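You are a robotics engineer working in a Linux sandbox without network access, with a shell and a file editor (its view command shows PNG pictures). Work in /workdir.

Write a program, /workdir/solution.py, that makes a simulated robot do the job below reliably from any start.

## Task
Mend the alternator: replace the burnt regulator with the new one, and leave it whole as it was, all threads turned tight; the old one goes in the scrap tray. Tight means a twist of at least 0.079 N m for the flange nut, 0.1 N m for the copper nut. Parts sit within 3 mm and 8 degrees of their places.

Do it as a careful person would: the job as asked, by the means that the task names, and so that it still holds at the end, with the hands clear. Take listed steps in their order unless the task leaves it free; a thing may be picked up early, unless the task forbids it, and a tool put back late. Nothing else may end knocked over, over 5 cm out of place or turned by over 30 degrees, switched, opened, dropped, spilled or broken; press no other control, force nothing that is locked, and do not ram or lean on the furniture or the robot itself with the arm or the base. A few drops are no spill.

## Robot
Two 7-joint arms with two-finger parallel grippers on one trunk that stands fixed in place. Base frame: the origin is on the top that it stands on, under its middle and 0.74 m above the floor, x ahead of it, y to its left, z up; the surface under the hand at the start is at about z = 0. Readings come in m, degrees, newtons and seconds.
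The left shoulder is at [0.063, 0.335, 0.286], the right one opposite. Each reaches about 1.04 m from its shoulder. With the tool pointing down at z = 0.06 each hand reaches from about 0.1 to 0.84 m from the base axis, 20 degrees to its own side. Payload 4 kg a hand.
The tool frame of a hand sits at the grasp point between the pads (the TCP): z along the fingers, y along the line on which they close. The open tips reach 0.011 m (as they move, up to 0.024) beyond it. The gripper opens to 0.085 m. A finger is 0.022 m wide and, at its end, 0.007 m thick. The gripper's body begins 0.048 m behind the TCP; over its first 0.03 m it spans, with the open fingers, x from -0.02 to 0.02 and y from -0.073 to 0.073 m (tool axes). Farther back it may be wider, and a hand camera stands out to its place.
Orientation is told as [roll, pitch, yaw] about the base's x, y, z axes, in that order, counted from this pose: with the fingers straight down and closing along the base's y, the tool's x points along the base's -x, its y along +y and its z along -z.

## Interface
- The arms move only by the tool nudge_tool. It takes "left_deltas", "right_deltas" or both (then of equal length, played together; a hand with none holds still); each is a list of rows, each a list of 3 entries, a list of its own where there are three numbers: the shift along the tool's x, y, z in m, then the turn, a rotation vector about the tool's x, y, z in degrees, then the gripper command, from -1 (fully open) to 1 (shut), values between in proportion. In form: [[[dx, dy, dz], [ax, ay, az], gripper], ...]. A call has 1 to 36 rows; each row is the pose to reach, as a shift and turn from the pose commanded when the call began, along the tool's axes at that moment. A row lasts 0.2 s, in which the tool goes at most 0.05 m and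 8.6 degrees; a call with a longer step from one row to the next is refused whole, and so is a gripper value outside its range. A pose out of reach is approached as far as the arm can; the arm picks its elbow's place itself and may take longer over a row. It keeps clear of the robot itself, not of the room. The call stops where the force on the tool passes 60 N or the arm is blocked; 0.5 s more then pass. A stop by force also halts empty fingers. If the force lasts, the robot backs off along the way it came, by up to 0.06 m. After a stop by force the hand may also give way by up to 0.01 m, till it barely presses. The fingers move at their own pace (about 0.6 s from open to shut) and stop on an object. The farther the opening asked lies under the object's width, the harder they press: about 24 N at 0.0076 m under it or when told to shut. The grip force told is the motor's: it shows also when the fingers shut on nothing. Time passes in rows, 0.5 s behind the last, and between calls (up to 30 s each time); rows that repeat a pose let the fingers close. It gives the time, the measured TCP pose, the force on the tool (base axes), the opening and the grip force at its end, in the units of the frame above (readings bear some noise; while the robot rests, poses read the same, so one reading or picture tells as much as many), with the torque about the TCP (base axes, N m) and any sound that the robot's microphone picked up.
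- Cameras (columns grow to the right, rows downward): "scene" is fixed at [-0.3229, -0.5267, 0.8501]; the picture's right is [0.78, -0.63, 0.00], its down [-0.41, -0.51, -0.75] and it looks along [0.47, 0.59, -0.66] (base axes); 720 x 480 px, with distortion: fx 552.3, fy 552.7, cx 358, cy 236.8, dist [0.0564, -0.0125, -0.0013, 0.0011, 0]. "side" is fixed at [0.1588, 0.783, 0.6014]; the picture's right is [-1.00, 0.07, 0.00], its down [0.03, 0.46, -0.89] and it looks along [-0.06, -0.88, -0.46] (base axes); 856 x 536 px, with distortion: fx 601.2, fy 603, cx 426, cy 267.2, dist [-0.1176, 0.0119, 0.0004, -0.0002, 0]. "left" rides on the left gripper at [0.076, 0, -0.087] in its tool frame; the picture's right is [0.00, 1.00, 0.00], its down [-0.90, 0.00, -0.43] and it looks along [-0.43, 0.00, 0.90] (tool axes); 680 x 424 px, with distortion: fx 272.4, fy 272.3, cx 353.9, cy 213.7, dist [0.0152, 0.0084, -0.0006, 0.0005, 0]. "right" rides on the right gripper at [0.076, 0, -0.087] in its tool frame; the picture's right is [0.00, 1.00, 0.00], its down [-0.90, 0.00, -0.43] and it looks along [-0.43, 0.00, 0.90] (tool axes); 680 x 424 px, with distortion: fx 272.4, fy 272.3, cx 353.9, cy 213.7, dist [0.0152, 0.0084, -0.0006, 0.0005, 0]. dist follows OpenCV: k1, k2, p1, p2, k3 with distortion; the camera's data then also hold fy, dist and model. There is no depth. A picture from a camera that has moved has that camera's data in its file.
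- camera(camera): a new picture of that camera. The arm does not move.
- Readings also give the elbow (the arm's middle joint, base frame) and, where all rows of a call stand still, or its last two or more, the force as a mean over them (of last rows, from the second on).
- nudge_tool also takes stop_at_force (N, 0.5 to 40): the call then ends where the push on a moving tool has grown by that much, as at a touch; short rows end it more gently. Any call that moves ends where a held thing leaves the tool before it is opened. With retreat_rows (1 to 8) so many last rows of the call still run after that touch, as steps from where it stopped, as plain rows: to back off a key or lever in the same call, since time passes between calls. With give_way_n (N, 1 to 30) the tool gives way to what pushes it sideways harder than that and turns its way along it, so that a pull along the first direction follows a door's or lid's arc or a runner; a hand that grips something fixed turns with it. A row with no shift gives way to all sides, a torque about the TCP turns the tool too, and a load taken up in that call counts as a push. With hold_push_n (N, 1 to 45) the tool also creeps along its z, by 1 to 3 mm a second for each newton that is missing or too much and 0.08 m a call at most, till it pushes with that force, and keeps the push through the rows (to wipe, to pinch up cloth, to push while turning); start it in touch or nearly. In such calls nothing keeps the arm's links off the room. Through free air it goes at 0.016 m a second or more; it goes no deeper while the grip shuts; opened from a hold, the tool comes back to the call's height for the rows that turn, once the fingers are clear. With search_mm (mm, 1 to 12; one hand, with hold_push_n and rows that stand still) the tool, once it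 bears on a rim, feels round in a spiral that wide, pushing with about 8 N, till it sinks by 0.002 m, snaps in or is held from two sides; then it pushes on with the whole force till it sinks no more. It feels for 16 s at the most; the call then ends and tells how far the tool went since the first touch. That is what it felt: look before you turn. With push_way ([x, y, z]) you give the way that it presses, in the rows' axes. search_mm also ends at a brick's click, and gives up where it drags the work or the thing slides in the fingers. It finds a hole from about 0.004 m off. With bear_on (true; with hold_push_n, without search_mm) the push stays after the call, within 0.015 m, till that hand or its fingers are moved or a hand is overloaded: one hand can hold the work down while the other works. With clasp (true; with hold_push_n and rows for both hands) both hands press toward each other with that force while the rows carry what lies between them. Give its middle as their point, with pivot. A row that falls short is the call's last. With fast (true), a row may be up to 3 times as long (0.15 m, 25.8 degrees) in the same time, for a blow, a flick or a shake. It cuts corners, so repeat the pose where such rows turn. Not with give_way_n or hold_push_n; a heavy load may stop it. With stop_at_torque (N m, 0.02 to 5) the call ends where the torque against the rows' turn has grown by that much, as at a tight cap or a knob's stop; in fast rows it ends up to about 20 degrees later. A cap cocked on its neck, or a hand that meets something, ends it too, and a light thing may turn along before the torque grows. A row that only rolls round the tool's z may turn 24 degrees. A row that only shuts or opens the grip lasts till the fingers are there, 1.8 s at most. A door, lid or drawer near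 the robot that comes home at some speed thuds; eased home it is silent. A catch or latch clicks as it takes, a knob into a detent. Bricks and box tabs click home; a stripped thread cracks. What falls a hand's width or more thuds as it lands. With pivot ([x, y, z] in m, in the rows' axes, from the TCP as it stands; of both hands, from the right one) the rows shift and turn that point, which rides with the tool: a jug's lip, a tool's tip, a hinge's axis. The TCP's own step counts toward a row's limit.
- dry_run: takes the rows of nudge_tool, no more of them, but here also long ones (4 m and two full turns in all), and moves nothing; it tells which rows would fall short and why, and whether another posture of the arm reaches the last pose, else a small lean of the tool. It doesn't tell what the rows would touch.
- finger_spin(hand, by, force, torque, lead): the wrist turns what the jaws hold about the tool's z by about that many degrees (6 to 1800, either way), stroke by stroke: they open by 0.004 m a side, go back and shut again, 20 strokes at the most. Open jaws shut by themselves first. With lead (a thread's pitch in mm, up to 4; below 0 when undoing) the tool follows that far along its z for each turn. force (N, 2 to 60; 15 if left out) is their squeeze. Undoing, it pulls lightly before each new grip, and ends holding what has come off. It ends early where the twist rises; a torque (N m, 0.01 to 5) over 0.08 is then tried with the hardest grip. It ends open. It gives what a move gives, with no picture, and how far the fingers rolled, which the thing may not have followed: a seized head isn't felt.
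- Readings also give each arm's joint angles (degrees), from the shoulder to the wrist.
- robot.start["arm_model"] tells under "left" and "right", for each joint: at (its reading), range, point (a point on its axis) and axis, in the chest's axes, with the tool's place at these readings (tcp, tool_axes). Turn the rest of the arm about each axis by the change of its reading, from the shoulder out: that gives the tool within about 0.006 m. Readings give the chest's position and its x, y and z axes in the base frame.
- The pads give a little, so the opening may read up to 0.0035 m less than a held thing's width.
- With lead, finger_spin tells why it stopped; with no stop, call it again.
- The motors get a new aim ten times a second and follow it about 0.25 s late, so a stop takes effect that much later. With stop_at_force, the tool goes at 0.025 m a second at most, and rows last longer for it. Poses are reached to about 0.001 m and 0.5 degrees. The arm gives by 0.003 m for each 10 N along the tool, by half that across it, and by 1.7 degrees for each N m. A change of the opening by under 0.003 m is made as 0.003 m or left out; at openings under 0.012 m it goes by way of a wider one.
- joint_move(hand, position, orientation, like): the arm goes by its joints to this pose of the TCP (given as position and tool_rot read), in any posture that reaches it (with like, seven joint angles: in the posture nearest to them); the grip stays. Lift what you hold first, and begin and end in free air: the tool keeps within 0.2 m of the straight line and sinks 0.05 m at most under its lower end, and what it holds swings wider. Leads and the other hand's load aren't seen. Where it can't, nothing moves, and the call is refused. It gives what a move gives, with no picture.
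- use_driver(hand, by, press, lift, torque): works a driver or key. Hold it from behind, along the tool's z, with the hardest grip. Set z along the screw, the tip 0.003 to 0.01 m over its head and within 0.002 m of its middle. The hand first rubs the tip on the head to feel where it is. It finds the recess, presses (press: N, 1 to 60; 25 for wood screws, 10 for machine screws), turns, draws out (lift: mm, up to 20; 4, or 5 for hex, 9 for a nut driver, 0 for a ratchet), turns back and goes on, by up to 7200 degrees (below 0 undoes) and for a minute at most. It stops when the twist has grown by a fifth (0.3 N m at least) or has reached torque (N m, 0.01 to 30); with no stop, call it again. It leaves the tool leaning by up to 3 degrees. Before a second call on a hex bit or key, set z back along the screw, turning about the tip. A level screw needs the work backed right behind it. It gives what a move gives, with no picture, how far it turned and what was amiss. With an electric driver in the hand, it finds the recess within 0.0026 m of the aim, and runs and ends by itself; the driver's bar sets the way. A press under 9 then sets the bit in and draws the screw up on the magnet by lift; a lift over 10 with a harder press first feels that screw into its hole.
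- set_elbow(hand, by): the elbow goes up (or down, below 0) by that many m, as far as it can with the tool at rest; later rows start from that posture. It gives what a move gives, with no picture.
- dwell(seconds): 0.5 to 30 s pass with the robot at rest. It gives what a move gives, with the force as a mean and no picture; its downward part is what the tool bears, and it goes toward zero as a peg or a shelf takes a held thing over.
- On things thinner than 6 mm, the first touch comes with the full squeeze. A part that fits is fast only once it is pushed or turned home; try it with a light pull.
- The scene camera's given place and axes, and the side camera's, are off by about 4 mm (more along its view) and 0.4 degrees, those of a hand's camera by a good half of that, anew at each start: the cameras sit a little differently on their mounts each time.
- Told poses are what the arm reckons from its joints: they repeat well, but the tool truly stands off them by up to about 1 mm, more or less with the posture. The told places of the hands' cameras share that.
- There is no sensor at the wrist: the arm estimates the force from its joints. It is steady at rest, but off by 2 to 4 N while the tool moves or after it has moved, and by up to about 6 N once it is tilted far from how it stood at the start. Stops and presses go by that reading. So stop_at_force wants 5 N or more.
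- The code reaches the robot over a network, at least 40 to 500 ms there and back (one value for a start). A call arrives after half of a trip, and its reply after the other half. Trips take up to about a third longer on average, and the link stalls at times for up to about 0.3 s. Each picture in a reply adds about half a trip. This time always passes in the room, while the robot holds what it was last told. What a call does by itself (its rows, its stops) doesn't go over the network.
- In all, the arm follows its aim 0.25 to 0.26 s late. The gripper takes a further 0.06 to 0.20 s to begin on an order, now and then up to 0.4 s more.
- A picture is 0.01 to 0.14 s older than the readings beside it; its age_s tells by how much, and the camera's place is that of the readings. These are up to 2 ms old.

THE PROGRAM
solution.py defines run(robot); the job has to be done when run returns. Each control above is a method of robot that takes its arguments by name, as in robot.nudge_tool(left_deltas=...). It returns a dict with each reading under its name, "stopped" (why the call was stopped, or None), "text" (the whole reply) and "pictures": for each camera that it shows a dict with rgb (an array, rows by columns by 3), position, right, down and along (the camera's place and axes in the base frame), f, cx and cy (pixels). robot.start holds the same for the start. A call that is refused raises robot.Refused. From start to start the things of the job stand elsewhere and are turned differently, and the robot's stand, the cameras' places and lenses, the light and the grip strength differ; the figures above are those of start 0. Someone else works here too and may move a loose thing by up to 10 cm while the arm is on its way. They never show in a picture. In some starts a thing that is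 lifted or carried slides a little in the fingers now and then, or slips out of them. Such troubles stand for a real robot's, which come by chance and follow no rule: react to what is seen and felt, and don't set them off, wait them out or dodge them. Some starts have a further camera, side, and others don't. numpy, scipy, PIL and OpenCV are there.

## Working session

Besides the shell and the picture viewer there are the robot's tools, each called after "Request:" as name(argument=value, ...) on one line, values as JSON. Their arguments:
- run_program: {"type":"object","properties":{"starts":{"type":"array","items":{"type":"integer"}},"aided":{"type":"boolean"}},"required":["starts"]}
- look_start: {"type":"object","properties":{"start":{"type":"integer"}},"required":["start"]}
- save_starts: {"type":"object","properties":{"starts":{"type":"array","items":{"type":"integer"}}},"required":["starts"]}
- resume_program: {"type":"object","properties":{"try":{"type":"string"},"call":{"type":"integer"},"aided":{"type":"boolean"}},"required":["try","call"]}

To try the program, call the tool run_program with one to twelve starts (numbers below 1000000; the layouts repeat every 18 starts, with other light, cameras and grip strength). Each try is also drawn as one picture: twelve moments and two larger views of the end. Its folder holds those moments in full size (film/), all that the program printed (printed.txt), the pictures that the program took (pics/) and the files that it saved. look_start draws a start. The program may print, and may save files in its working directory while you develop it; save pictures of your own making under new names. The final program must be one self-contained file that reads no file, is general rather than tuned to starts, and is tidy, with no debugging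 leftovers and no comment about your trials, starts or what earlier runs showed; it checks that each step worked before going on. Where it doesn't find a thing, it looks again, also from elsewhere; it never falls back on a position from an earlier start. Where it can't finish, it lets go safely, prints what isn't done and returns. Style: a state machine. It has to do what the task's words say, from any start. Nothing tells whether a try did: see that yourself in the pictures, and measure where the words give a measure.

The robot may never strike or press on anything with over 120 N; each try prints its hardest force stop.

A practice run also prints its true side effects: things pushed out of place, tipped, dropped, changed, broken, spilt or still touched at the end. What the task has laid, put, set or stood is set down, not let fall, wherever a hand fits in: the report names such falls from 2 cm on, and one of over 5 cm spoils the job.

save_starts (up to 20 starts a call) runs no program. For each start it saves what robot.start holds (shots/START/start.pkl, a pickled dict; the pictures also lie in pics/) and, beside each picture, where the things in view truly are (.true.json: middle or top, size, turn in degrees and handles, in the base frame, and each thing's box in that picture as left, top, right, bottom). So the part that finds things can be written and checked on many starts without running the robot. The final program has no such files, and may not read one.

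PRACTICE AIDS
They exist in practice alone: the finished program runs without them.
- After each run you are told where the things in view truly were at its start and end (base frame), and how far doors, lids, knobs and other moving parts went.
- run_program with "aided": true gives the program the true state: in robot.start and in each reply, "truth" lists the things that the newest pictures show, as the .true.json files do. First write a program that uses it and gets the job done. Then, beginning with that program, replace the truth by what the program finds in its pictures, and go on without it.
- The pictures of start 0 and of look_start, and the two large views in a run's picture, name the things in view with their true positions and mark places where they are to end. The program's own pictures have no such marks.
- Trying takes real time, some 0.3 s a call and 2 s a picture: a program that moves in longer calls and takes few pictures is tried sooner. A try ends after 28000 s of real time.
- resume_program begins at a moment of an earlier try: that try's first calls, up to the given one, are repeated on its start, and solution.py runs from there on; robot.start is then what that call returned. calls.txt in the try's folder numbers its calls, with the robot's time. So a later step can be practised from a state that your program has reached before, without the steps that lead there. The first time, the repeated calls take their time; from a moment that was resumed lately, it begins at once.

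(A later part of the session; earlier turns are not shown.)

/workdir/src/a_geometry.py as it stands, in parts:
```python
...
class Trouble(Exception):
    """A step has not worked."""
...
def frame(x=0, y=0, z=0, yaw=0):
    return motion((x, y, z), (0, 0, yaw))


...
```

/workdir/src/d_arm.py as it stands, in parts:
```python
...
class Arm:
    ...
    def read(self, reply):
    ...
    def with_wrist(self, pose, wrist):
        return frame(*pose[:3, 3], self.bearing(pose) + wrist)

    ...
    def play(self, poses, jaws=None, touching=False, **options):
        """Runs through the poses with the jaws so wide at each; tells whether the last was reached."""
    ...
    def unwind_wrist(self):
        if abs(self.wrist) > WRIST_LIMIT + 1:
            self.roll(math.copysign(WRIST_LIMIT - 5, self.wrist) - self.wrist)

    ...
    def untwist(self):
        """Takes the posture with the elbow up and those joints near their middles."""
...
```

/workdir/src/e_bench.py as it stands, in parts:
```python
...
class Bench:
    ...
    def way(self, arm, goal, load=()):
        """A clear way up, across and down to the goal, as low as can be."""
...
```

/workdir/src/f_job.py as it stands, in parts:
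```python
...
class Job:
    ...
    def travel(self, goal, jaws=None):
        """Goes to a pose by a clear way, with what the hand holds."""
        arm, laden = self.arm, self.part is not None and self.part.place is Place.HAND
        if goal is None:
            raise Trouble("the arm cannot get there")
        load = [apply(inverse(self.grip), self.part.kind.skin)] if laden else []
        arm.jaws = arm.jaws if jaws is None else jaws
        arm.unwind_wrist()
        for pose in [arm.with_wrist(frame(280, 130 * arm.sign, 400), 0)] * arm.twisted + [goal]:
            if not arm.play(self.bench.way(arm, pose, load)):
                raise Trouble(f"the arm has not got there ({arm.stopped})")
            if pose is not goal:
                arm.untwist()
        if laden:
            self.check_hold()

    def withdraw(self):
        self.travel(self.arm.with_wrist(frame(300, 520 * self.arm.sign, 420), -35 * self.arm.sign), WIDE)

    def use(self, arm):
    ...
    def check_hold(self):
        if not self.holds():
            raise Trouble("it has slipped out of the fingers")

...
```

```bash
cd /workdir && cat src/a_geometry.py src/b_things.py src/d_arm.py
```

```text
"""Mend the alternator: take it apart, swap the regulator and build it up again.

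Lengths are millimetres and angles degrees; poses are 4 x 4 matrices in the base frame.
A hand's frame has its origin at the TCP, z up along the fingers and x toward its camera.
A part's frame has its origin in the part's underside.
"""
import collections
import enum
import itertools
import math
from dataclasses import dataclass, field
from functools import cache, cached_property

import cv2
import numpy as np
from scipy.ndimage import binary_dilation, gaussian_filter
from scipy.optimize import least_squares
from scipy.spatial import ConvexHull
from scipy.spatial.transform import Rotation


class Trouble(Exception):
    """A step has not worked."""


# ---------------------------------------------------------------------------- geometry

def wrap(angle):
    return (angle + 180) % 360 - 180


def motion(shift=(0, 0, 0), turn=(0, 0, 0)):
    pose = np.eye(4)
    pose[:3, :3] = Rotation.from_rotvec(turn, degrees=True).as_matrix()
    pose[:3, 3] = shift
    return pose


def frame(x=0, y=0, z=0, yaw=0):
    return motion((x, y, z), (0, 0, yaw))


def inverse(pose):
    return np.linalg.inv(pose)


def apply(pose, points):
    return np.asarray(points) @ pose[:3, :3].T + pose[:3, 3]


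def turn_of(pose):
    return Rotation.from_matrix(pose[:3, :3]).as_rotvec(degrees=True)


def yaw_of(pose):
    return math.degrees(math.atan2(pose[1, 0] - pose[0, 1], pose[0, 0] + pose[1, 1]))


def lean_of(pose):
    return turn_of(pose @ frame(yaw=-yaw_of(pose)))


def angle_of(pose):
    return float(np.linalg.norm(turn_of(pose)))


def raised(pose, by):
    return frame(z=by) @ pose


def at_height(pose, z):
    return raised(pose, z - pose[2, 3])


def apart(one, other):
    """The level distance between two poses."""
    return math.dist(one[:2, 3], other[:2, 3])


def circle(x, y, radius, count, start=0, end=360):
    angles = np.radians(np.linspace(start, end, count, endpoint=end - start < 360))
    return np.c_[x + radius * np.cos(angles), y + radius * np.sin(angles)]


def level(outline, z):
    return np.c_[outline, np.full(len(outline), float(z))]


def lattice(*axes):
    return np.stack(np.meshgrid(*axes, indexing="ij"), -1).reshape(-1, len(axes))


def rectangle(xs, ys):
    return lattice(xs, ys)[[0, 1, 3, 2, 0]]


def between(start, end, spacing):
    count = max(1, int(np.linalg.norm(np.subtract(end, start)) / spacing))
    return np.linspace(start, end, 2 * count + 1)[1::2]


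class Solid:
    """A convex body, spanned by its corners."""

    def __init__(self, corners):
        self.corners = np.asarray(corners, float)
        self.hull = ConvexHull(self.corners)
        planes = np.unique(self.hull.equations.round(4) + 0.0, axis=0).astype(np.float32)
        self.normals, self.offsets = planes[:, :3], planes[:, 3]

    def moved(self, pose):
        return Solid(apply(pose, self.corners))

    def gap(self, points):
        """How far the points at least lie outside."""
        return (points @ self.normals.T + self.offsets).max(-1)

    def blocks(self, eye, points, swell=0.0):
        """Whether the body, swollen by so much, stands between the eye and each point."""
        height = (self.normals @ eye + self.offsets - swell).astype(np.float32)
        climb = (points - eye).astype(np.float32) @ self.normals.T
        crossing = -height / np.where(climb == 0, 1e-9, climb)
        enter = np.where(climb < 0, crossing, 0).max(-1)
        leave = np.where(climb >= 0, crossing, 1).min(-1)
        return np.maximum(enter, 0) < np.minimum(leave, 1)

    def skin(self, spacing):
        pairs = {tuple(sorted(pair)) for face in self.hull.simplices
                 for pair in itertools.combinations(face, 2)}
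        lines = [between(self.corners[a], self.corners[b], spacing) for a, b in pairs]
        return np.vstack([self.corners, *lines])


def box(xs, ys, zs):
    return Solid(lattice(xs, ys, zs))


def column(outline, bottom, top):
    return Solid(np.vstack([level(outline, bottom), level(outline, top)]))


class Shape:
    """How a thing looks: the solids that hide things, and the edges that show."""

    def __init__(self, spacing=1.5):
        self.spacing = spacing
        self.solids, self.barrels, self.points, self.tangents = [], [], [], []

    def line(self, *corners):
        for start, end in zip(corners, corners[1:]):
            points, way = between(start, end, self.spacing), np.subtract(end, start)
            self.points.extend(points)
            self.tangents.extend([way / np.linalg.norm(way)] * len(points))
        return self

    def ring(self, x, y, radius, z):
        count = max(16, int(2 * math.pi * radius / self.spacing))
        self.points.extend(level(circle(x, y, radius, count), z))
        self.tangents.extend(level(circle(0, 0, 1, count, 90, 450), 0))
        return self

    def cylinder(self, x, y, radius, bottom, top):
        self.solids.append(column(circle(x, y, radius, 20), bottom, top))
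        self.barrels.append((x, y, radius, bottom, top))
        return self.ring(x, y, radius, bottom).ring(x, y, radius, top)

    def block(self, xs, ys, zs):
        self.solids.append(box(xs, ys, zs))
        outline = rectangle(xs, ys)
        for corner in outline[:4]:
            self.line((*corner, zs[0]), (*corner, zs[1]))
        return self.line(*level(outline, zs[0])).line(*level(outline, zs[1]))

    @cached_property
    def radius(self):
        return np.linalg.norm(np.array(self.points)[:, :2], axis=1).max()

    def edges(self, eye):
        """Points on the edges that are seen from the eye, and the edges' ways there."""
        sides = Shape(self.spacing)
        for x, y, radius, bottom, top in self.barrels:
            toward = math.degrees(math.atan2(eye[1] - y, eye[0] - x))
            aside = math.degrees(math.acos(min(1, radius / math.dist(eye[:2], (x, y)))))
            for spot in circle(x, y, radius, 2, toward - aside, toward + aside):
                sides.line((*spot, bottom), (*spot, top))
        points = np.array(self.points + sides.points)
        shown = np.ones(len(points), bool)
        for solid in self.solids:
            shown &= ~solid.blocks(eye, points + (0, 0, 0.3), swell=-0.1)
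        return points[shown], np.array(self.tangents + sides.tangents)[shown]


# ---------------------------------------------------------------------------- the things

STUDS = ((-26.4, 39.9), (-26.4, -39.9))
TERMINAL = (34.6, 30.0)
COVER_SEAT, COVER_TOP, HUB_TOP = 129.0, 161.0, 134.0
COVER_SLOTS = (10, -10, -30, -50, -70, -90, -150, -170, 170, 150, 95, 75)
COVER_LABEL = (21.2, 46.2)
TRAY_FLOOR, TRAY_RIM = 4.0, 30.0
LEAFLET_FRONT, LEAFLET_HEIGHT, LEAFLET_SLOPE = -96.5, 265.0, 0.6


def cover_shape(z=0.0):
    shape = Shape(2.5).cylinder(0, 0, 64.3, z, z + 32).cylinder(0, 0, 13.6, z + 32, z + 48)
    for yaw, side in itertools.product(COVER_SLOTS, (-1, 1)):
        shape.line(*apply(frame(yaw=yaw), [(25, 1.9 * side, z + 32), (53, 3.2 * side, z + 32)]))
    return shape


def nut_shape(flange, flats, bore, x=0.0, y=0.0, z=0.0, shape=None):
    shape = (shape or Shape(1.0)).ring(x, y, flange / 2, z + 0.6)
    shape.solids.append(column(circle(x, y, flats / 2, 12), z, z + 8.8))
    return shape.ring(x, y, flats / 2 - 0.1, z + 8.8).ring(x, y, bore / 2 + 0.15, z + 8.8)


def bush_shape():
    return Shape(1.0).cylinder(0, 0, 10.4, 0, 11.7).ring(0, 0, 4.4, 11.7)


def whole_shape():
    """The alternator's top with all parts on it."""
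    shape = cover_shape(COVER_SEAT).cylinder(*TERMINAL, 10.4, COVER_TOP, COVER_TOP + 11.7)
    for stud in STUDS:
        nut_shape(14, 10, 6, *stud, COVER_TOP, shape)
    return nut_shape(17, 13, 8, *TERMINAL, COVER_TOP + 12, shape)


def regulator_shape():
    shape = (Shape().block((-17.6, 8.4), (-21.6, 21.6), (0, 16.3))
             .block((-29, -16), (-10.5, 10.5), (2, 13))
             .block((8.6, 16.5), (-7, 7), (2, 18))
             .block((-4.8, 4.8), (-34, 34), (0, 8.8)))
    for _, y in STUDS:
        shape.cylinder(0, y, 6.4, 0, 24).ring(0, y, 3.5, 24)
    for y in np.arange(-3, 4) * 6.0:
        shape.line(*level(rectangle((-16, 6.5), (y - 0.8, y + 0.8)), 21.6))
    return shape


def guard_shape():
    outline = np.vstack([circle(0, 0, 12.4, 16, -112, 112), [(-17.5, 6.2), (-17.5, -6.2)]])
    wall = circle(0, 0, 12.4, 14, -95, 95)
    shape = Shape().line(*level([*outline, outline[0]], 23)).line(*level(wall, 0))
    shape.solids += [column(outline, 21, 23), column(wall, 0, 23)]
    return shape


def on_leaflet(spots):
    y, z = np.array(spots, float).T
    return np.c_[LEAFLET_FRONT + LEAFLET_SLOPE * z, y, z]


ALTERNATOR_SOLIDS = (box((-76, 76), (-101, 101), (0, 12)), box((-18, 18), (-94, 94), (0, 50)),
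                     column(circle(0, 0, 67, 16), 0, 178),
                     column(circle(*TERMINAL, 11, 8), 0, 188))
TOP_SOLIDS = (*(column(circle(*stud, 7, 8), 0, 173) for stud in STUDS),
              column(circle(*TERMINAL, 11, 8), 0, 188), column(circle(0, 0, 14, 8), 0, 177))
BOLT_SOLIDS = tuple(column(circle(*spot, 8, 8), 0, 21) for spot in lattice((-60, 60), (-85, 85)))
TRAY_WALLS = tuple([box((56 * side, 61 * side), (-81, 81), (0, TRAY_RIM)) for side in (-1, 1)]
                   + [box((-61, 61), (76 * side, 81 * side), (0, TRAY_RIM)) for side in (-1, 1)])
TRAY_SOLID = box((-61, 61), (-81, 81), (0, TRAY_RIM))
LEAFLET_SOLID = Solid([(x, y, z) for y in (-211, 211) for x, z in (
    (LEAFLET_FRONT, 0), (LEAFLET_FRONT + LEAFLET_SLOPE * LEAFLET_HEIGHT, LEAFLET_HEIGHT),
    (97, LEAFLET_HEIGHT), (97, 0))])
POST_SOLIDS = (column(circle(0, 0, 50, 12), 0, 75), box((-112, 74), (-28, 28), (65, 105)),
               column(circle(-73, 0, 37, 8), 70, 125),
               Solid(np.vstack([level(circle(4, 0, 25, 8), 100),
                                level(circle(-186, 0, 25, 8), 800)])))


def finger_reach(opening):
    """How far the fingertips stand beyond the TCP."""
    return 24 - 57 + math.sqrt(57 ** 2 - (opening / 2 - 5) ** 2)


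def finger_solids(opening):
    tip, solids = -finger_reach(opening), [box((-20, 20), (-22, 22), (48, 90))]
    for side in (-1, 1):
        inner = opening / 2 * side
        solids += [box((-11, 11), (inner, inner + 7.5 * side), (tip, tip + 38)),
                   box((-11, 11), (inner + 5 * side, inner + 15 * side), (tip + 17, tip + 45)),
                   Solid(np.vstack([
                       lattice((-19, 19), (inner + 4 * side, inner + 30 * side), (tip + 38,)),
                       lattice((-19, 19), (10 * side, 73 * side), (74, 88))]))]
    return solids


WRIST_SOLIDS = (column(circle(0, 0, 43, 10), 88, 330), box((57, 103), (-22, 22), (77, 120)),
                box((30, 93), (-48, 48), (136, 168)), box((-58, -35), (-21, 21), (84, 126)))


# ---------------------------------------------------------------------------- colours

def ramp(values, low, high):
    return np.clip((values - low) / (high - low), 0, 1)


def dark(r, g, b):
    return 1 - ramp(np.maximum(np.maximum(r, g), b), 0.4, 0.55)


def red(r, g, b):
    return ramp((r - np.maximum(g, b)) / (r + 0.1), 0.12, 0.3) * ramp((b - g) / (r + 0.1), -0.2, -0.1)


def yellow(r, g, b):
    return ramp((g - b) / (r + 0.1), 0.2, 0.35)


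def blue(r, g, b):
    return ramp((b - np.maximum(r, g)) / (b + 0.1), 0.08, 0.2)


@dataclass
class Pattern:
    """Spots of a thing that have a colour, and spots about it that have not."""
    colour: object
    inside: np.ndarray
    outside: np.ndarray
    blur: float
    step: float
    yaws: tuple = (0,)


COVER_PATTERN = Pattern(
    dark, level(np.vstack([circle(0, 0, 18, 6), circle(0, 0, 40, 10), circle(0, 0, 58, 20)]), COVER_TOP),
    level(circle(0, 0, 74, 24), COVER_TOP), 3, 4)
LEAFLET_PATTERN = Pattern(
    red, on_leaflet([(163, 180), (140, 170), (112, 175), (18, 173), (-12, 169), (18, 97), (-12, 93),
                     (152, 96), (124, 91), (24, 32), (2, 23), (-22, 28), (-94, 64), (-94, 22),
                     (-172, 64), (-172, 22)]),
    on_leaflet([(190, 185), (70, 178), (-55, 175), (70, 100), (-55, 100), (190, 100), (70, 28),
                (-62, 35), (-133, 42), (-200, 42), (140, 148), (2, 146), (-133, 90), (140, 65)]),
    3, 10, tuple(range(-60, 61, 4)))
TRAY_PATTERN = Pattern(
    yellow, level(lattice((-48, -24, 0, 24, 48), (-68, -34, 0, 34, 68)), 20),
    level(np.vstack([lattice((-70, 70), range(-70, 71, 28)), lattice(range(-50, 51, 25), (-90, 90))]), 20),
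    3, 10, tuple(range(-90, 90, 6)))
REGULATOR_PATTERN = Pattern(
    blue, np.vstack([level(lattice((-15, -4, 7), (-19, -9, 0, 9, 19)), 14),
                     level(lattice((-26, -21), (-7, 0, 7)), 12), [(12, 0, 16)],
                     level(lattice((-2, 2), (-31, -26, 26, 31)), 8)]),
    level([(-35, 0), (22, 0), *lattice((-25, 15), (-17, 17)), *lattice((-14, 12), (-30, 30)),
           (0, -50), (0, 50)], 8),
    1, 6, tuple(range(-180, 180, 10)))


# ---------------------------------------------------------------------------- the arms

SHUT, WIDE = 0.0, 85.0
TOOL_AXES = np.array([1, -1, -1])
WRIST_HEIGHT, WRIST_LIMIT, NEAREST, FARTHEST = 310, 150, 250, 715


class Arm:
    """One arm: its readings and its moves."""

    def __init__(self, robot, side):
        self.robot, self.side = robot, side
        self.sign = 1 if side == "left" else -1
        self.shoulder = np.array([60.0, 330.0 * self.sign, 286.0])
        self.read(robot.start)
        self.mount = inverse(self.pose) @ camera_pose(robot.start["pictures"][side])
        self.mount_error = np.eye(4)
        self.aim, self.jaws = self.pose, WIDE

    def read(self, reply):
        turn = Rotation.from_euler("xyz", reply[f"{self.side}_tool_rot"], degrees=True)
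        self.pose = motion(1000 * np.array(reply[f"{self.side}_position"], float),
                           turn.as_rotvec(degrees=True)) @ frame(yaw=180)
        self.opening = 1000 * reply[f"{self.side}_width"]
        self.stopped = reply.get("stopped")
        self.joints = np.array(reply[f"{self.side}_joint angles"], float)
        last_joint = -self.sign * self.joints[6]
        self.wrist = last_joint + wrap(self.wrist_at(self.pose) - last_joint)

    def look(self):
        return Picture(self.robot.camera(camera=self.side)["pictures"][self.side], self)

    def bearing(self, pose):
        x, y = pose[:2, 3] - self.shoulder[:2]
        return math.degrees(math.atan2(y, x))

    def wrist_at(self, pose):
        return wrap(yaw_of(pose) - self.bearing(pose))

    def with_wrist(self, pose, wrist):
        return frame(*pose[:3, 3], self.bearing(pose) + wrist)

    def reaches(self, pose):
        span = math.dist(apply(pose, (0, 0, WRIST_HEIGHT)), self.shoulder)
        return NEAREST <= span <= FARTHEST + 1 and abs(self.wrist_at(pose)) <= WRIST_LIMIT + 1

    def under_ceiling(self, pose):
        """The pose, lowered as far as the arm's length asks."""
        rest = math.sqrt(max(0.0, FARTHEST ** 2 - math.dist(pose[:2, 3], self.shoulder[:2]) ** 2))
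        return at_height(pose, min(pose[2, 3], self.shoulder[2] - WRIST_HEIGHT + rest))

    def line(self, start, end, step=45.0, turn_step=8.0):
        """Poses on a straight line, turning the way that the wrist allows."""
        turn = self.wrist_at(end) - self.wrist_at(start) + self.bearing(end) - self.bearing(start)
        shift, lean = end[:3, 3] - start[:3, 3], lean_of(end) - lean_of(start)
        count = math.ceil(max(0.1, np.linalg.norm(shift) / step, math.hypot(turn, *lean) / turn_step))
        return [motion(start[:3, 3] + share * shift, lean_of(start) + share * lean)
                @ frame(yaw=yaw_of(start) + share * turn) for share in np.arange(1, count + 1) / count]

    def lines(self, corners, step=45.0, turn_step=8.0):
        return [pose for start, end in zip(corners, corners[1:])
                for pose in self.line(start, end, step, turn_step)]

    def rows(self, poses, jaws):
        rows, last = [], np.zeros(3)
        for pose, width in zip(poses, jaws):
            step = inverse(self.aim) @ pose
            turn = turn_of(step)
            if np.linalg.norm(turn - last) > 180:
                turn *= 1 - 360 / np.linalg.norm(turn)
            last = turn
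            rows.append([(step[:3, 3] * TOOL_AXES / 1000).tolist(), (turn * TOOL_AXES).tolist(),
                         float(np.clip(1 - 2 * width / WIDE, -1, 1))])
        return {f"{self.side}_deltas": rows}

    def can_follow(self, poses):
        some = poses[::-1][::math.ceil(len(poses) / 30)][::-1]
        return "every row is in reach" in self.robot.dry_run(**self.rows(some, [self.jaws] * len(some)))

    def play(self, poses, jaws=None, touching=False, **options):
        """Runs through the poses with the jaws so wide at each; tells whether the last was reached."""
        jaws = jaws or [self.jaws] * len(poses)
        for first in range(0, len(poses), 36):
            some, widths = poses[first:first + 36], jaws[first:first + 36]
            self.read(self.robot.nudge_tool(**self.rows(some, widths), **options))
            self.jaws, miss = widths[-1], inverse(some[-1]) @ self.pose
            if self.stopped or np.linalg.norm(miss[:3, 3]) > 8:
                self.aim = self.pose
                return False
            self.aim = some[-1] if touching else some[-1] @ motion(0.4 * miss[:3, 3], 0.4 * turn_of(miss))
        return True

    def go(self, pose, step=45.0, **options):
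        return self.play(self.line(self.aim, pose, step) + [pose], **options)

    def feel(self, pose, step=3.0, force=8.0):
        """Goes slowly to a pose, or to the first touch on the way."""
        return self.go(pose, step, touching=True, stop_at_force=force)

    def set_jaws(self, width):
        self.play([self.aim], [width], touching=True)

    @staticmethod
    def rolled(start, turn, rise=0.0):
        count = max(1, math.ceil(abs(turn) / 23.5))
        return [start @ frame(z=rise * share, yaw=turn * share)
                for share in np.arange(1, count + 1) / count]

    def roll(self, turn, rise=0.0):
        return self.play(self.rolled(self.aim, turn, rise), touching=True)

    def unwind_wrist(self):
        if abs(self.wrist) > WRIST_LIMIT + 1:
            self.roll(math.copysign(WRIST_LIMIT - 5, self.wrist) - self.wrist)

    @property
    def twisted(self):
        """Whether the joints along the arm have wound up toward their ends."""
        return np.abs(self.joints[[0, 2, 4]]).max() > 135

    def untwist(self):
        """Takes the posture with the elbow up and those joints near their middles."""
        half = self.sign * self.bearing(self.aim) / 2
        turn = Rotation.from_matrix((self.aim @ frame(yaw=180))[:3, :3]).as_euler("xyz", degrees=True)
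        self.read(self.robot.joint_move(
            hand=self.side, position=(self.aim[:3, 3] / 1000).tolist(), orientation=turn.tolist(),
            like=[-half, 5, half, 80, 0, 95, -self.sign * self.wrist]))
        self.aim = self.pose

    def regrip(self, turn, opening, at=None):
        """Opens, goes to a pose close by if one is given, rolls and shuts again."""
        poses = [self.aim] if at is None else [self.aim, at]
        poses += self.rolled(poses[-1], turn)
        return self.play(poses + poses[-1:], [opening] * len(poses) + [SHUT], touching=True)

    def spin(self, turn, lead, torque):
        """Lets the wrist turn a nut; tells whether the twist has stopped it."""
        self.read(self.robot.finger_spin(hand=self.side, by=turn, lead=lead, torque=torque))
        self.aim, self.jaws = self.pose, self.opening
        return bool(self.stopped)
```

```bash
cd /workdir && cat src/e_bench.py; cat dev/log.py; cat dev/b.sh dev/sum.sh
```

```text
# ---------------------------------------------------------------------------- the bench

@dataclass(eq=False)
class Grasp:
    """Where the hand takes a part, in the part's frame."""
    pose: np.ndarray
    width: float
    opening: float
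    fits: bool = True

    def leaning(self, by):
        """The same grasp, leant over the fingertips' lower corner."""
        corner = frame(math.copysign(11, by), 0, -finger_reach(self.width))
        pose = self.pose @ frame(x=-math.copysign(4, by)) @ corner @ motion(turn=(0, by, 0)) @ inverse(corner)
        return Grasp(pose, self.width, self.opening, fits=False)


@dataclass(eq=False)
class Kind:
    """What parts of one kind share. travel is the way from clear of the studs to the seat."""
    shape: Shape
    bodies: tuple
    grasps: list
    travel: float
    symmetry: int = 360
    pitch: float = 0.0
    thread: float = 0.0

    @property
    def round(self):
        """Whether it may sit on its stud turned any way."""
        return self.symmetry < 360

    @cached_property
    def skin(self):
        return np.vstack([body.skin(8) for body in self.bodies])


def round_kind(shape, radius, height, width, grip_height, travel, **more):
    symmetry = more.get("symmetry", 360)
    yaws = range(30, 390, 60 if symmetry == 60 else 15)
    return Kind(shape, (column(circle(0, 0, radius, 12), 0, height),),
                [Grasp(frame(z=grip_height, yaw=yaw), width, width + 14) for yaw in yaws], travel, **more)


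FLANGE_NUT = round_kind(nut_shape(14, 10, 6), 7, 8.5, 10.1, 26.5, 18, symmetry=60, pitch=1.0, thread=6.3)
COPPER_NUT = round_kind(nut_shape(17, 13, 8), 8.5, 9, 12.9, 26.5, 20, symmetry=60, pitch=1.25, thread=7.5)
BUSH = round_kind(bush_shape(), 10.5, 12, 20.9, 26, 32, symmetry=15)
COVER = round_kind(cover_shape(), 66, 48, 27.1, 57, 64)
GUARD = Kind(guard_shape(), (box((-17.5, 12.5), (-12.5, 12.5), (0, 23)),),
             [Grasp(frame(2, 0, 35, yaw), 24.7, 40) for yaw in (0, 180)], 27)
REGULATOR = Kind(
    regulator_shape(), (box((-29.4, 16.5), (-21.6, 21.6), (0, 22)), box((-6.4, 6.4), (-46.4, 46.4), (0, 24))),
    [Grasp(frame(-20, 0, 25, yaw), 43.9, 57) for yaw in (0, 180)]
    + [Grasp(frame(-6.4, 0, 25, yaw), 46, 60, fits=False) for yaw in (90, 270)]
    + [Grasp(frame(-4.4, y, 25, yaw), 26.4, 40, fits=False) for y in (-24, 24) for yaw in (90, 270)], 45)


class Place(enum.Enum):
    SEAT, HAND, LOOSE, TRAY, UNKNOWN = range(5)


@dataclass(eq=False)
class Part:
    """seat is in the alternator's frame. rise is how far a nut that is not tight stands above it."""
    name: str
    kind: Kind
    seat: np.ndarray
    place: Place = Place.SEAT
    pose: np.ndarray = None
    rise: float = None
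    misses: list = field(default_factory=list)

    @property
    def on_top(self):
        """Whether it is on the alternator, in its seat or not."""
        return self.place is Place.SEAT or self.place is Place.LOOSE and self.pose[2, 3] > 100


@cache
def hand_skin(opening):
    return np.vstack([solid.skin(8) for solid in (*finger_solids(opening), *WRIST_SOLIDS)])


def gap(poses, points, obstacles):
    """The least distance from the obstacles that the points keep at all these poses."""
    points = np.vstack([apply(pose, points) for pose in poses]).astype(np.float32)
    low, high = points.min(0) - 30, points.max(0) + 30
    return min([solid.gap(points).min() for solid in obstacles
                if (solid.corners.max(0) > low).all() and (solid.corners.min(0) < high).all()] + [30])


class Bench:
    """What is known of the table and of what stands on it."""
    CELL = 4
    XS, YS = np.arange(-40, 541, CELL), np.arange(-420, 421, CELL)
    CELLS = level(lattice(XS, YS), 0)

    def __init__(self, parts):
        self.parts = parts
        self.alternator = self.leaflet = self.tray = self.bare = None
        self.kept_free = []

    def on_alternator(self, solids):
        return [solid.moved(self.alternator) for solid in solids]

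    def landmarks(self, alternator=True):
        """The big things, as far as they have been found."""
        solids = [*POST_SOLIDS, *(column(circle(60, y, 58, 12), 0, 340) for y in (-330, 330))]
        if alternator and self.alternator is not None:
            solids += self.on_alternator(ALTERNATOR_SOLIDS)
        if self.leaflet is not None:
            solids.append(LEAFLET_SOLID.moved(self.leaflet))
        if self.tray is not None:
            solids += [wall.moved(self.tray) for wall in TRAY_WALLS]
        return solids

    def lying(self, but=None):
        return [body.moved(part.pose) for part in self.parts for body in part.kind.bodies
                if part.place in (Place.LOOSE, Place.TRAY) and part is not but]

    def obstacles(self, but=None, alternator=True):
        return self.landmarks(alternator) + self.lying(but)

    def ground(self, part, eye, top):
        """Places in view on which a lost part may lie, with the alternator's top so high."""
        plate, _, body, _ = self.on_alternator(ALTERNATOR_SOLIDS)
        open_cells = binary_dilation(self.bare.reshape(len(self.XS), -1), iterations=4).ravel()
        for solid in self.landmarks():
            open_cells |= solid.gap(self.CELLS) < 60
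        cells = self.CELLS[open_cells & (np.linalg.norm(self.CELLS[:, :2] - eye[:2], axis=1) < 1.2 * eye[2])]
        places = (cells[:, None] + level(lattice((-1, 1), (-1, 1)), 0)).reshape(-1, 3)
        for solid, z in ((TRAY_SOLID.moved(self.tray), TRAY_FLOOR), (plate, 12), (body, top)):
            places[solid.gap(places + (0, 0, 1)) < 0, 2] = z
        for solid in self.obstacles(but=part):
            places = places[~solid.blocks(eye, places + (0, 0, 8), swell=-1) | (places[:, 2] == top)]
        for solid in self.lying(but=part) + self.on_alternator(TOP_SOLIDS + BOLT_SOLIDS):
            places = places[solid.gap(places + (0, 0, 4)) > 0]
        return places

    def room(self, arm, pose, opening, obstacles):
        """How clear the hand stays when it comes straight down to this pose."""
        if not (arm.reaches(pose) and arm.reaches(raised(pose, 60))):
            return -1
        return gap([raised(pose, by) for by in (0, 25, 60)], hand_skin(round(opening)), obstacles)

    def lookout(self, arm, pose, above):
        """A free pose of the hand, at least so high above this one, from which its camera sees it."""
        obstacles = self.obstacles()
        for more, back, wrist in itertools.product((0, 50, 110, 180), (-0.3, 0.3), (0, 60, -60, 120, -120)):
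            hand = arm.with_wrist(raised(pose, above + more), wrist) @ frame(x=back * (above + more))
            if arm.reaches(hand) and gap([hand, raised(hand, 40)], hand_skin(WIDE), obstacles) >= 15:
                return hand
        return None

    def spots(self, arm, part, near):
        """Bare places for a part, the handiest first: for each, the poses in which it fits there."""
        free = self.bare.copy()
        for solid in self.obstacles(but=part) + self.kept_free + [TRAY_SOLID.moved(self.tray)]:
            free &= solid.gap(self.CELLS + (0, 0, 4)) > 0
        free = np.pad(free.reshape(len(self.XS), -1), 1).astype(np.uint8)
        distance = self.CELL * cv2.distanceTransform(free, cv2.DIST_L2, 5)[1:-1, 1:-1]
        steps, yaws = self.CELL * np.arange(-17, 18), np.arange(0, 360, 15)
        spare = []
        for yaw in yaws:
            about = apply(frame(yaw=-yaw), level(lattice(steps, steps), 4))
            footprint = np.any([body.gap(about) < 1 for body in part.kind.bodies], axis=0)
            spare.append(cv2.erode(distance, footprint.reshape(len(steps), -1).astype(np.uint8)).ravel())
        spare, places = np.array(spare), self.CELLS[:, :2]
        span = np.linalg.norm(places - arm.shoulder[:2], axis=1)
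        cost = np.linalg.norm(places - near[:2, 3], axis=1) - 12 * np.minimum(spare.max(0), 38)
        usable = ((spare.max(0) >= 8) & (span > NEAREST + 10) & (span < FARTHEST - 30)
                  & (places[:, 0] > 20) & (np.abs(places[:, 1]) <= arm.shoulder[1] + 10))
        while usable.any():
            best = np.where(usable, cost, np.inf).argmin()
            usable &= np.linalg.norm(places - places[best], axis=1) > 15
            enough = spare[:, best] >= max(8, min(24, spare[:, best].max() - 4))
            yield [frame(*places[best], yaw=yaw) for yaw in yaws[enough]]

    def way(self, arm, goal, load=()):
        """A clear way up, across and down to the goal, as low as can be."""
        start, obstacles = arm.aim, self.obstacles()
        points = np.vstack([hand_skin(round(max(arm.opening, arm.jaws))), *load])
        lowest = max(start[2, 3], goal[2, 3])
        heights = np.arange(lowest, max(lowest, 400) + 1, 15)
        middle = frame(*(start[:3, 3] + goal[:3, 3]) / 2)
        for margin, ahead, z in itertools.product((10, 3), (None, 50, 110), heights):
            hubs = [] if ahead is None else [
                arm.with_wrist(frame(x=ahead) @ middle, arm.wrist_at(end)) for end in (start, goal)]
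            corners = [at_height(corner, z) for corner in (start, *hubs, goal)]
            across = [arm.under_ceiling(pose) for pose in corners[:1] + arm.lines(corners, 22, 16)]
            if all(map(arm.reaches, across[1:])) and gap(across, points, obstacles) >= margin:
                across = [arm.under_ceiling(pose) for pose in corners[:1] + arm.lines(corners, 35, 7.5)]
                poses = arm.lines([start, *across, goal])
                if arm.can_follow(poses):
                    return poses + [goal]
        raise Trouble("there is no clear way for the arm")


# dev logging
import json as _json, pickle as _pickle, time as _time, traceback as _tb
_LOG=open('log.txt','w'); _PICS=[]; _J=[None]
np.set_printoptions(precision=1,suppress=True,linewidth=200)
def log(*a): _print(*a,file=_LOG,flush=True)
_print=print
def print(*a): log('PRINT',*a)
def P4(p): return np.r_[p[:3,3],yaw_of(p)]
def tpose(t):
    c=1000*np.array(t.get('centre',t.get('top'))); dx={'new regulator':6.4,'burnt regulator':6.4,'slip ring guard':2.5}.get(t['name'],0)
    return frame(c[0],c[1],1000*t.get('foot_top_z',[c[2]/1000])[0],t['yaw']+90)@frame(dx)
def truth_of(r,name,near):
    ts=[t for t in (r.get('truth') or []) if t['name']==name]
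    return min(ts,key=lambda t:np.linalg.norm(1000*np.array(t['centre'])-near[:3,3])) if ts else None
class Spy:
    def __init__(s,robot): s.r=robot; s.start=robot.start; s.Refused=robot.Refused; s.last=robot.start; s.n=0; s.clock=0
    def __getattr__(s,name):
        def call(**kw):
            r=getattr(s.r,name)(**kw); s.n+=1; j=_J[0]; s.clock=r.get('clock',s.clock)
            if name!='dry_run': s.last=r
            if name in('nudge_tool','finger_spin','joint_move'):
                if name=='joint_move': log('NOTE untwist')
                h='right' if 'right_deltas' in kw or kw.get('hand')=='right' else 'left'
                pose=motion(1000*np.array(r[h+'_position']),Rotation.from_euler('xyz',r[h+'_tool_rot'],degrees=True).as_rotvec(degrees=True))@frame(yaw=180)
                t=j.part and truth_of(r,j.part.name,pose); x=''
                if t: x='T %s tilt %s'%(P4(inverse(pose)@tpose(t)) if apart(pose,tpose(t))<40 else 'abs %s'%P4(tpose(t)),t['tilt'])
                extra=[l for l in r['text'].split('\n') if any(w in l for w in('sound','heard','rolled','thud','crack','click','short'))]
                log(f"  {s.n} [{r['clock']:.0f}] {h[0]} {len(kw.get(h+'_deltas',[]))} {P4(pose)} w={1000*r[h+'_width']:.1f} gf={r[h+'_grasp_force']} F={r[h+'_contact_force']} Tz={r[h+'_torque'][2]} q={[round(a) for a in r[h+'_joint angles']]} {x} {r['stopped'] or ''} {extra or ''}")
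            elif name=='dry_run' and 'every row is in reach' not in r: log('  dry',r['text'][:200])
            return r
        return call
_look=Arm.look
def look(self):
    p=_look(self); j=_J[0]; p.n=self.robot.n
    _PICS.append(dict(n=p.n,side=self.side,hand=p.hand,opening=p.opening,error=self.mount_error,part=j.part and j.part.name,place=j.part and j.part.place.name,state=j.state,
                      mount=self.mount,grip=j.grip,pose=j.part and j.part.pose,seat=j.part and j.part.seat,alt=None if j.bench.alternator is None else j.bench.alternator.copy(),leaflet=j.bench.leaflet,tray=j.bench.tray,truth=self.robot.last.get('truth')))
    _pickle.dump(_PICS,open('pics.pkl','wb')); log('  %d pic'%p.n); return p
Arm.look=look
_sight=sight
def sight(picture,kind,guess,*a,**k):
    q=_sight(picture,kind,guess,*a,**k); j=_J[0]; t=truth_of(j.arm.robot.last,j.part.name,guess); x=''
    if t and q is not None: e=P4(q)-P4(tpose(t)); e[3]=0 if kind.round else wrap(e[3]); x='vs true %s tilt %s'%(e,t['tilt'])
    m=None if q is None else inverse(guess)@q
    log('    sight',j.part.name,'%.2f %.2f'%SEEN[-1],'NONE' if q is None else 'vs guess %s'%np.r_[m[:3,3],turn_of(m)],x); return q
_scan=scan
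def scan(p,k,places):
    F=_scan(p,k,places); log('    scan',[float(x) for x in SEEN[-1]],[P4(f) for f in F[:3]]); return F
_search=search
def search(pictures,pattern,area,screens=()):
    r=_search(pictures,pattern,area,screens)
    if area[1]-area[0]>50: log('    find',pattern.colour.__name__,len(pictures),P4(r[0]),round(float(r[1]),2))
    return r
_step=Job.step
def step(self,state):
    self.state=state.name
    if state is State.BACK_OFF and self.part: log('NOTE',self.part.place.name,[(t['centre'],t['yaw'],t['tilt']) for t in (self.arm.robot.last.get('truth') or []) if t['name']==self.part.name])
    if state is not State.NEXT: log('STATE',state.name,self.part and self.part.name,'call',self.arm.robot.n,'t',round(self.arm.robot.clock),'cpu',round(_time.process_time()))
    s=_step(self,state)
    if state is State.SURVEY: log('SURVEY',P4(self.bench.alternator),P4(self.bench.leaflet),P4(self.bench.tray),self.new.pose is not None and P4(self.new.pose),self.arm.mount_error[:3,3])
    return s
Job.step=step
def run(robot):
    j=_J[0]=DevJob(Spy(robot))
    try: j.run()
    except Exception: log(_tb.format_exc()); _print('CRASH',_tb.format_exc()[-300:])
    log('END t',j.arm.robot.clock); _print('end',j.state,j.part and j.part.name,round(j.arm.robot.clock))
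DevJob=Job
#!/bin/bash
# build: b.sh [tails...]
cd /workdir; cat src/[a-z]_*.py "$@" > solution.py; python3 -c "import ast;ast.parse(open('solution.py').read())"
#!/bin/bash
# sum.sh NNN : notable events of each try
for r in /workdir/runs/$1_*; do echo "== ${r##*_} gf=$(grep -o 'gf=[0-9.]*' $r/log.txt | cut -c4- | sort -n | tail -1) $(grep '^END' $r/log.txt)"; awk '/^STATE/{s=$0} /^(PRINT|MOVED|SEARCH|Traceback|[A-Za-z]*Error|NOTE)|thud|crack|left the|slip.* out/{if($0!~/is mended/)print "  " substr(s,7,45) " :: " substr($0,1,170)}' $r/log.txt | head -${2:-6}; done
```

```bash
cd /workdir && cat src/c_vision.py
```

```text
# ---------------------------------------------------------------------------- vision

def camera_pose(data):
    axes = np.array([data["right"], data["down"], data["along"]], float).T
    return motion(1000 * np.array(data["position"], float), Rotation.from_matrix(axes).as_rotvec(degrees=True))


class Picture:
    """A picture from a hand's camera, with its colours taken relative to the table's white."""

    def __init__(self, data, arm):
        self.arm, self.opening, self.told = arm, arm.opening, camera_pose(data)
        self.hand = self.told @ inverse(arm.mount)
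        self.focus = np.array([data["f"], data.get("fy", data["f"])])
        self.centre = np.array([data["cx"], data["cy"]])
        self.distortion = np.array(data.get("dist", np.zeros(5)), float)
        rgb = np.asarray(data["rgb"], np.float32)[..., :3]
        some = rgb[::4, ::4].reshape(-1, 3)
        grey = some[some.min(1) >= 0.7 * some.max(1)]
        white = np.median(grey[grey.sum(1) >= np.percentile(grey.sum(1), 65)], axis=0)
        self.tone = cv2.GaussianBlur(rgb / white, (0, 0), 0.6)
        self.size = np.array(rgb.shape[1::-1])

    @property
    def camera(self):
        return self.told @ self.arm.mount_error

    @property
    def eye(self):
        return self.camera[:3, 3]

    def project(self, points, camera=None):
        x, y, z = np.moveaxis(apply(inverse(self.camera if camera is None else camera), points), -1, 0)
        x, y = x / np.maximum(z, 1e-3), y / np.maximum(z, 1e-3)
        k1, k2, p1, p2, k3 = self.distortion
        r2 = np.minimum(x * x + y * y, 3)
        scale = 1 + r2 * (k1 + r2 * (k2 + r2 * k3)) + 2 * np.clip(p1 * y + p2 * x, -0.1, 0.1)
        return np.stack([x * scale + p2 * r2, y * scale + p1 * r2], -1) * self.focus + self.centre

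    def pixel_at(self, pose):
        """How wide a pixel is at this pose."""
        return math.dist(self.eye, pose[:3, 3]) / self.focus[0]

    def sight_lines(self, pixels):
        flat = ((pixels - self.centre) / self.focus).reshape(-1, 1, 2)
        flat = cv2.undistortPoints(flat, np.eye(3), self.distortion).reshape(-1, 2)
        return level(flat, 1) @ self.camera[:3, :3].T

    def clear(self, screens=(), margin=2):
        """The pixels that show neither the fingers nor any of these solids."""
        covered = np.zeros(self.size[::-1], np.uint8)
        if screens:
            columns, rows = (np.arange(1, size, 3) for size in self.size)
            ends = self.eye + 3000 * self.sight_lines(lattice(rows, columns)[:, ::-1])
            hit = np.any([solid.blocks(self.eye, ends, swell=2) for solid in screens], axis=0)
            covered = cv2.resize(hit.reshape(len(rows), -1).astype(np.uint8), tuple(self.size),
                                 interpolation=cv2.INTER_NEAREST)
        for solid in finger_solids(self.opening):
            corners = self.project(apply(self.hand, solid.corners)).round().astype(np.int32)
            cv2.fillConvexPoly(covered, cv2.convexHull(corners), 1)
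        covered[[0, -1]] = covered[:, [0, -1]] = 1
        return cv2.dilate(covered, np.ones((2 * margin + 1,) * 2, np.uint8)) == 0

    def at(self, image, pixels):
        columns, rows = np.moveaxis(np.clip(pixels + 0.5, 0, self.size - 1).astype(int), -1, 0)
        return image[rows, columns]

    def colour(self, test, blur):
        return cv2.GaussianBlur(test(*np.moveaxis(self.tone, -1, 0)), (0, 0), blur)

    @cached_property
    def grain(self):
        """The way across the edge at each pixel, as a complex number with twice that angle."""
        down, right = np.gradient(self.tone, axis=(0, 1))
        twice = ((right + 1j * down) ** 2).sum(2)
        distinct = ramp(np.sqrt(abs(twice) / (self.tone.mean(2) + 0.02)), 0.015, 0.06)
        return gaussian_filter(distinct * twice / (abs(twice) + 1e-9), 0.8)

    def nearest_edges(self, pixels, normals, reach):
        """How far along each normal the nearest strong edge lies, and how distinct it is."""
        steps = np.arange(-reach - 1, reach + 1.01, 0.25)
        across = pixels[:, None] + steps[:, None] * normals[:, None]
        along = normals[:, None, ::-1] * (1, -1)
        profile = sum(cv2.remap(self.tone, (across + side * along).astype(np.float32), None,
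                                cv2.INTER_CUBIC) for side in (-1, 0, 1)) / 3
        slope = np.linalg.norm(profile[:, 4:] - profile[:, :-4], axis=2)
        slope /= np.sqrt(profile.mean((1, 2)) + 0.02)[:, None]
        before, here, after, steps = slope[:, :-2], slope[:, 1:-1], slope[:, 2:], steps[3:-3]
        peaks = (here >= before) & (here > after)
        best = np.arange(len(pixels)), (peaks * here * np.exp(-(steps / reach) ** 2)).argmax(1)
        bend = np.minimum(before[best] - 2 * here[best] + after[best], -1e-6)
        shift = np.clip(0.5 * (before[best] - after[best]) / bend, -1, 1)
        return steps[best[1]] + 0.25 * shift, peaks[best] * ramp(here[best], 0.02, 0.1)


def find_pattern(pictures, pattern, xs, ys, screens, yaws=None):
    """The pose among those given at which the pattern agrees best, and how well (0 to 1)."""
    spots, places = np.vstack([pattern.inside, pattern.outside]), level(lattice(xs, ys), 0)
    layers = []
    for picture in pictures:
        clear = picture.clear(screens, margin=4)
        layers.append((picture, np.dstack([picture.colour(pattern.colour, pattern.blur) * clear, clear])))
    best = (-1, None)
    for yaw in pattern.yaws if yaws is None else yaws:
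        points = places[:, None] + apply(frame(yaw=yaw), spots)
        sums = sum(picture.at(layer, picture.project(points)) for picture, layer in layers)
        share = sums[..., 0] / np.maximum(sums[..., 1], 1)
        score = share[:, :len(pattern.inside)].mean(1) - share[:, len(pattern.inside):].mean(1)
        if score.max() > best[0]:
            best = (score.max(), frame(*places[score.argmax()], yaw))
    return best[1], best[0]


def search(pictures, pattern, area, screens=()):
    """Looks for a pattern over an area (x from, x to, y from, y to), first coarsely, then finely."""
    step = pattern.step
    pose, _ = find_pattern(pictures, pattern, np.arange(*area[:2], step), np.arange(*area[2:], step), screens)
    near = np.linspace(-1.5, 1.5, 13)
    yaws = yaw_of(pose) + near * (pattern.yaws[1] - pattern.yaws[0]) if len(pattern.yaws) > 1 else None
    return find_pattern(pictures, pattern, pose[0, 3] + step * near, pose[1, 3] + step * near, screens, yaws)


def shown_edges(picture, shape, pose, clear):
    """The shape's edge points that the picture shows, their pixels and the normals there."""
    points, tangents = shape.edges(apply(inverse(pose), picture.eye))
    pixels = picture.project(apply(pose, points))
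    way = picture.project(apply(pose, points + tangents)) - pixels
    length = np.linalg.norm(way, axis=1)
    shown = picture.at(clear, pixels) & (length > 0.2)
    return points[shown], pixels[shown], way[shown, ::-1] * (1, -1) / length[shown, None]


def match_edges(picture, shape, poses, shifts):
    """Which of the poses, under which of the shifts, lays the shape best on the picture's edges."""
    clear = picture.clear()
    grain, best = picture.grain * clear, (-1.0, poses[0])
    for pose in poses:
        points, _, normals = shown_edges(picture, shape, pose, np.ones_like(clear))
        every = max(1, len(points) // 100)
        pixels = picture.project(apply(pose, points[::every]) + shifts[:, None])
        agreement = (picture.at(grain, pixels) @ (normals[::every] @ (1, -1j)) ** 2).real
        scores = agreement / np.maximum(picture.at(clear, pixels).sum(1), 0.5 * pixels.shape[1] + 1)
        if scores.max() > best[0]:
            best = (scores.max(), motion(shifts[scores.argmax()]) @ pose)
    return best


def fit_edges(pictures, shape, guess, slack, axes=None, start=None, reaches=(4, 3, 2, 1.5), calibrate=False):
    """Moves a shape until its edges lie on those of the pictures.

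    slack tells how uncertain the guess is along and about the axes (by default its own). With
    calibrate, the camera's place on the hand is mended too. Gives the pose and the share of
    the edges that are found.
    """
    axes, pose = (guess if given is None else given for given in (axes, start))
    arm, within = pictures[0].arm, inverse(axes) @ guess
    slack = np.r_[slack, (3, 3, 3, 0.4, 0.4, 0.4) if calibrate else np.zeros(6)]
    free, values, share = slack > 0, np.zeros(12), 0.0
    first_error, clears = arm.mount_error, [picture.clear() for picture in pictures]

    def unpack(scaled):
        values[free] = scaled * slack[free]
        return axes @ motion(values[:3], values[3:6]) @ within, first_error @ motion(values[6:9], values[9:])

    def misses(scaled, marks):
        trial, error = unpack(scaled)
        return np.concatenate([
            ((picture.project(apply(trial, points), picture.told @ error) - pixels) * normals).sum(1)
            for picture, points, pixels, normals in marks])

    def costs(scaled, marks, weights, scale):
        miss = misses(scaled, marks) / scale
        tamed = scale * np.sign(miss) * np.sqrt(np.log1p(miss * miss))
        return np.r_[weights * tamed, 0.1 * math.sqrt(len(miss) / len(marks)) * scaled]

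    step = inverse(axes) @ pose @ inverse(within)
    scaled = np.r_[step[:3, 3], turn_of(step), np.zeros(6)][free] / slack[free]
    for reach in reaches:
        marks, weights = [], []
        for picture, clear in zip(pictures, clears):
            points, pixels, normals = shown_edges(picture, shape, pose, clear)
            if len(points) >= 12:
                offsets, distinct = picture.nearest_edges(pixels, normals, reach)
                marks.append((picture, points, pixels + offsets[:, None] * normals, normals))
                weights.extend(distinct)
        if not marks:
            return pose, 0.0
        weights = np.array(weights)
        scaled = least_squares(costs, scaled, args=(marks, weights, max(0.35, reach / 4)), max_nfev=8).x
        share = np.mean((weights > 0.25) & (np.abs(misses(scaled, marks)) < 0.9))
        pose, arm.mount_error = unpack(scaled)
    return pose, float(share)


def steps_within(reach, step):
    return step * np.arange(-round(reach / step), round(reach / step) + 1)


def turned_ways(picture, kind, pose, reach):
    """The pose, turned by up to so much, in steps that the picture tells apart."""
    step = math.degrees(2.5 * picture.pixel_at(pose) / kind.shape.radius)
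    return [pose @ frame(yaw=yaw) for yaw in steps_within(0 if kind.round else min(reach, 180), step)]


def sight(picture, kind, guess, slack, axes=None, least=0.85):
    """The pose of a part that is within about three times the slack of the guess, or None."""
    axes = guess if axes is None else axes
    shifts = lattice(*(steps_within(3 * along, 1.6 * picture.pixel_at(guess)) for along in slack[:3]))
    poses = turned_ways(picture, kind, guess, 3 * slack[5])
    score, start = match_edges(picture, kind.shape, poses, shifts @ axes[:3, :3].T)
    slack = np.r_[slack[:5], 0 if kind.round else slack[5]]
    pose, share = fit_edges([picture], kind.shape, guess, slack, axes, start)
    SEEN.append((score, share))
    return pose if score + share > least else None


def scan(picture, kind, places):
    """Poses at which something like a part shows, among these places, the likeliest first."""
    busy = picture.clear() & (cv2.blur(abs(picture.grain), (15, 15)) > 0.08)
    places, found = places[picture.at(busy, picture.project(places + (0, 0, 8)))], []
    tiles = np.unique(places // (48, 48, 80), axis=0, return_inverse=True)[1].ravel()
    for tile in np.unique(tiles):
        some = places[tiles == tile]
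        poses = turned_ways(picture, kind, frame(*some[0]), 180)
        found.append(match_edges(picture, kind.shape, poses, some - some[0]))
    SEEN.append(sorted([round(f[0], 2) for f in found])[::-1][:4])
    return [pose for score, pose in sorted(found, key=lambda match: -match[0]) if score > 0.25]


SEEN = []


def bare_table(pictures, cells, screens):
    """Which cells of the table are seen with nothing on them."""
    seen, marked = np.zeros(len(cells), bool), np.zeros(len(cells), bool)
    for picture in pictures:
        tone = cv2.GaussianBlur(picture.tone, (0, 0), 1.0)
        bright = tone.mean(2)
        slope = np.hypot(*np.gradient(bright)) / (bright + 0.1)
        plain = (slope < 0.035) & (bright > 0.3) & (np.ptp(tone, axis=2) < 0.4 * bright)
        pixels = picture.project(cells)
        shown = picture.at(picture.clear(screens, margin=6), pixels)
        seen |= shown
        marked |= shown & ~picture.at(cv2.erode(plain.astype(np.uint8), np.ones((3, 3))) > 0, pixels)
    return seen & ~marked


def cover_yaw(pictures, pose, marks):
    """The cover's pose, turned to where these bright marks on it show best."""
    turns = [pose @ frame(yaw=yaw) for yaw in range(360)]
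    points = np.array([apply(turn, marks) for turn in turns])
    score = sum(picture.at((1 - picture.colour(dark, 3)) * picture.clear(), picture.project(points))
                for picture in pictures)
    return turns[int(np.argmax(score.sum(1)))]


def calibrate(close, far, guess):
    """Finds the alternator and the camera's true place on the hand from views all round it."""
    arm, (x, y) = close[0].arm, guess[:2, 3]
    arm.mount_error = np.eye(4)
    middles = [search([picture], COVER_PATTERN, (x - 24, x + 24, y - 24, y + 24))[0][:2, 3] for picture in close]
    terms = np.vstack([np.c_[np.eye(2), -picture.hand[:2, :2]] for picture in close])
    x, y, *shift = np.linalg.lstsq(terms, np.ravel(middles), rcond=None)[0]
    arm.mount_error = motion((inverse(close[0].told) @ close[0].hand)[:3, :2] @ shift)
    pose = cover_yaw(close, frame(x, y), [*level(STUDS, COVER_TOP + 6), (*COVER_LABEL, COVER_TOP)])
    return fit_edges(close + far, whole_shape(), pose, (3, 3, 0, 0, 0, 5),
                     reaches=(7, 5, 4, 3, 2, 1.5, 1.5), calibrate=True)
```

```bash
cd /workdir && python3 - <<'E'
p='src/f_job.py'; s=open(p).read()
old='''        arm.unwind_wrist()
        for pose in [arm.with_wrist(frame(280, 130 * arm.sign, 400), 0)] * arm.twisted + [goal]:
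            if not arm.play(self.bench.way(arm, pose, load)):
                raise Trouble(f"the arm has not got there ({arm.stopped})")
            if pose is not goal:
                arm.untwist()
        if laden:
            self.check_hold()
'''
new='''        arm.unwind_wrist()
        if arm.twisted:
            self.follow(self.bench.way(arm, arm.with_wrist(frame(280, 130 * arm.sign, 400), 0), load))
            arm.untwist()
        self.follow(self.bench.way(arm, goal, load))
        if laden:
            self.check_hold()

    def follow(self, poses):
        if not self.arm.play(poses):
            raise Trouble(f"the arm has not got there ({self.arm.stopped})")
'''
assert old in s
open(p,'w').write(s.replace(old,new))
E
dev/b.sh dev/log.py && echo ok
```

```text
ok
```

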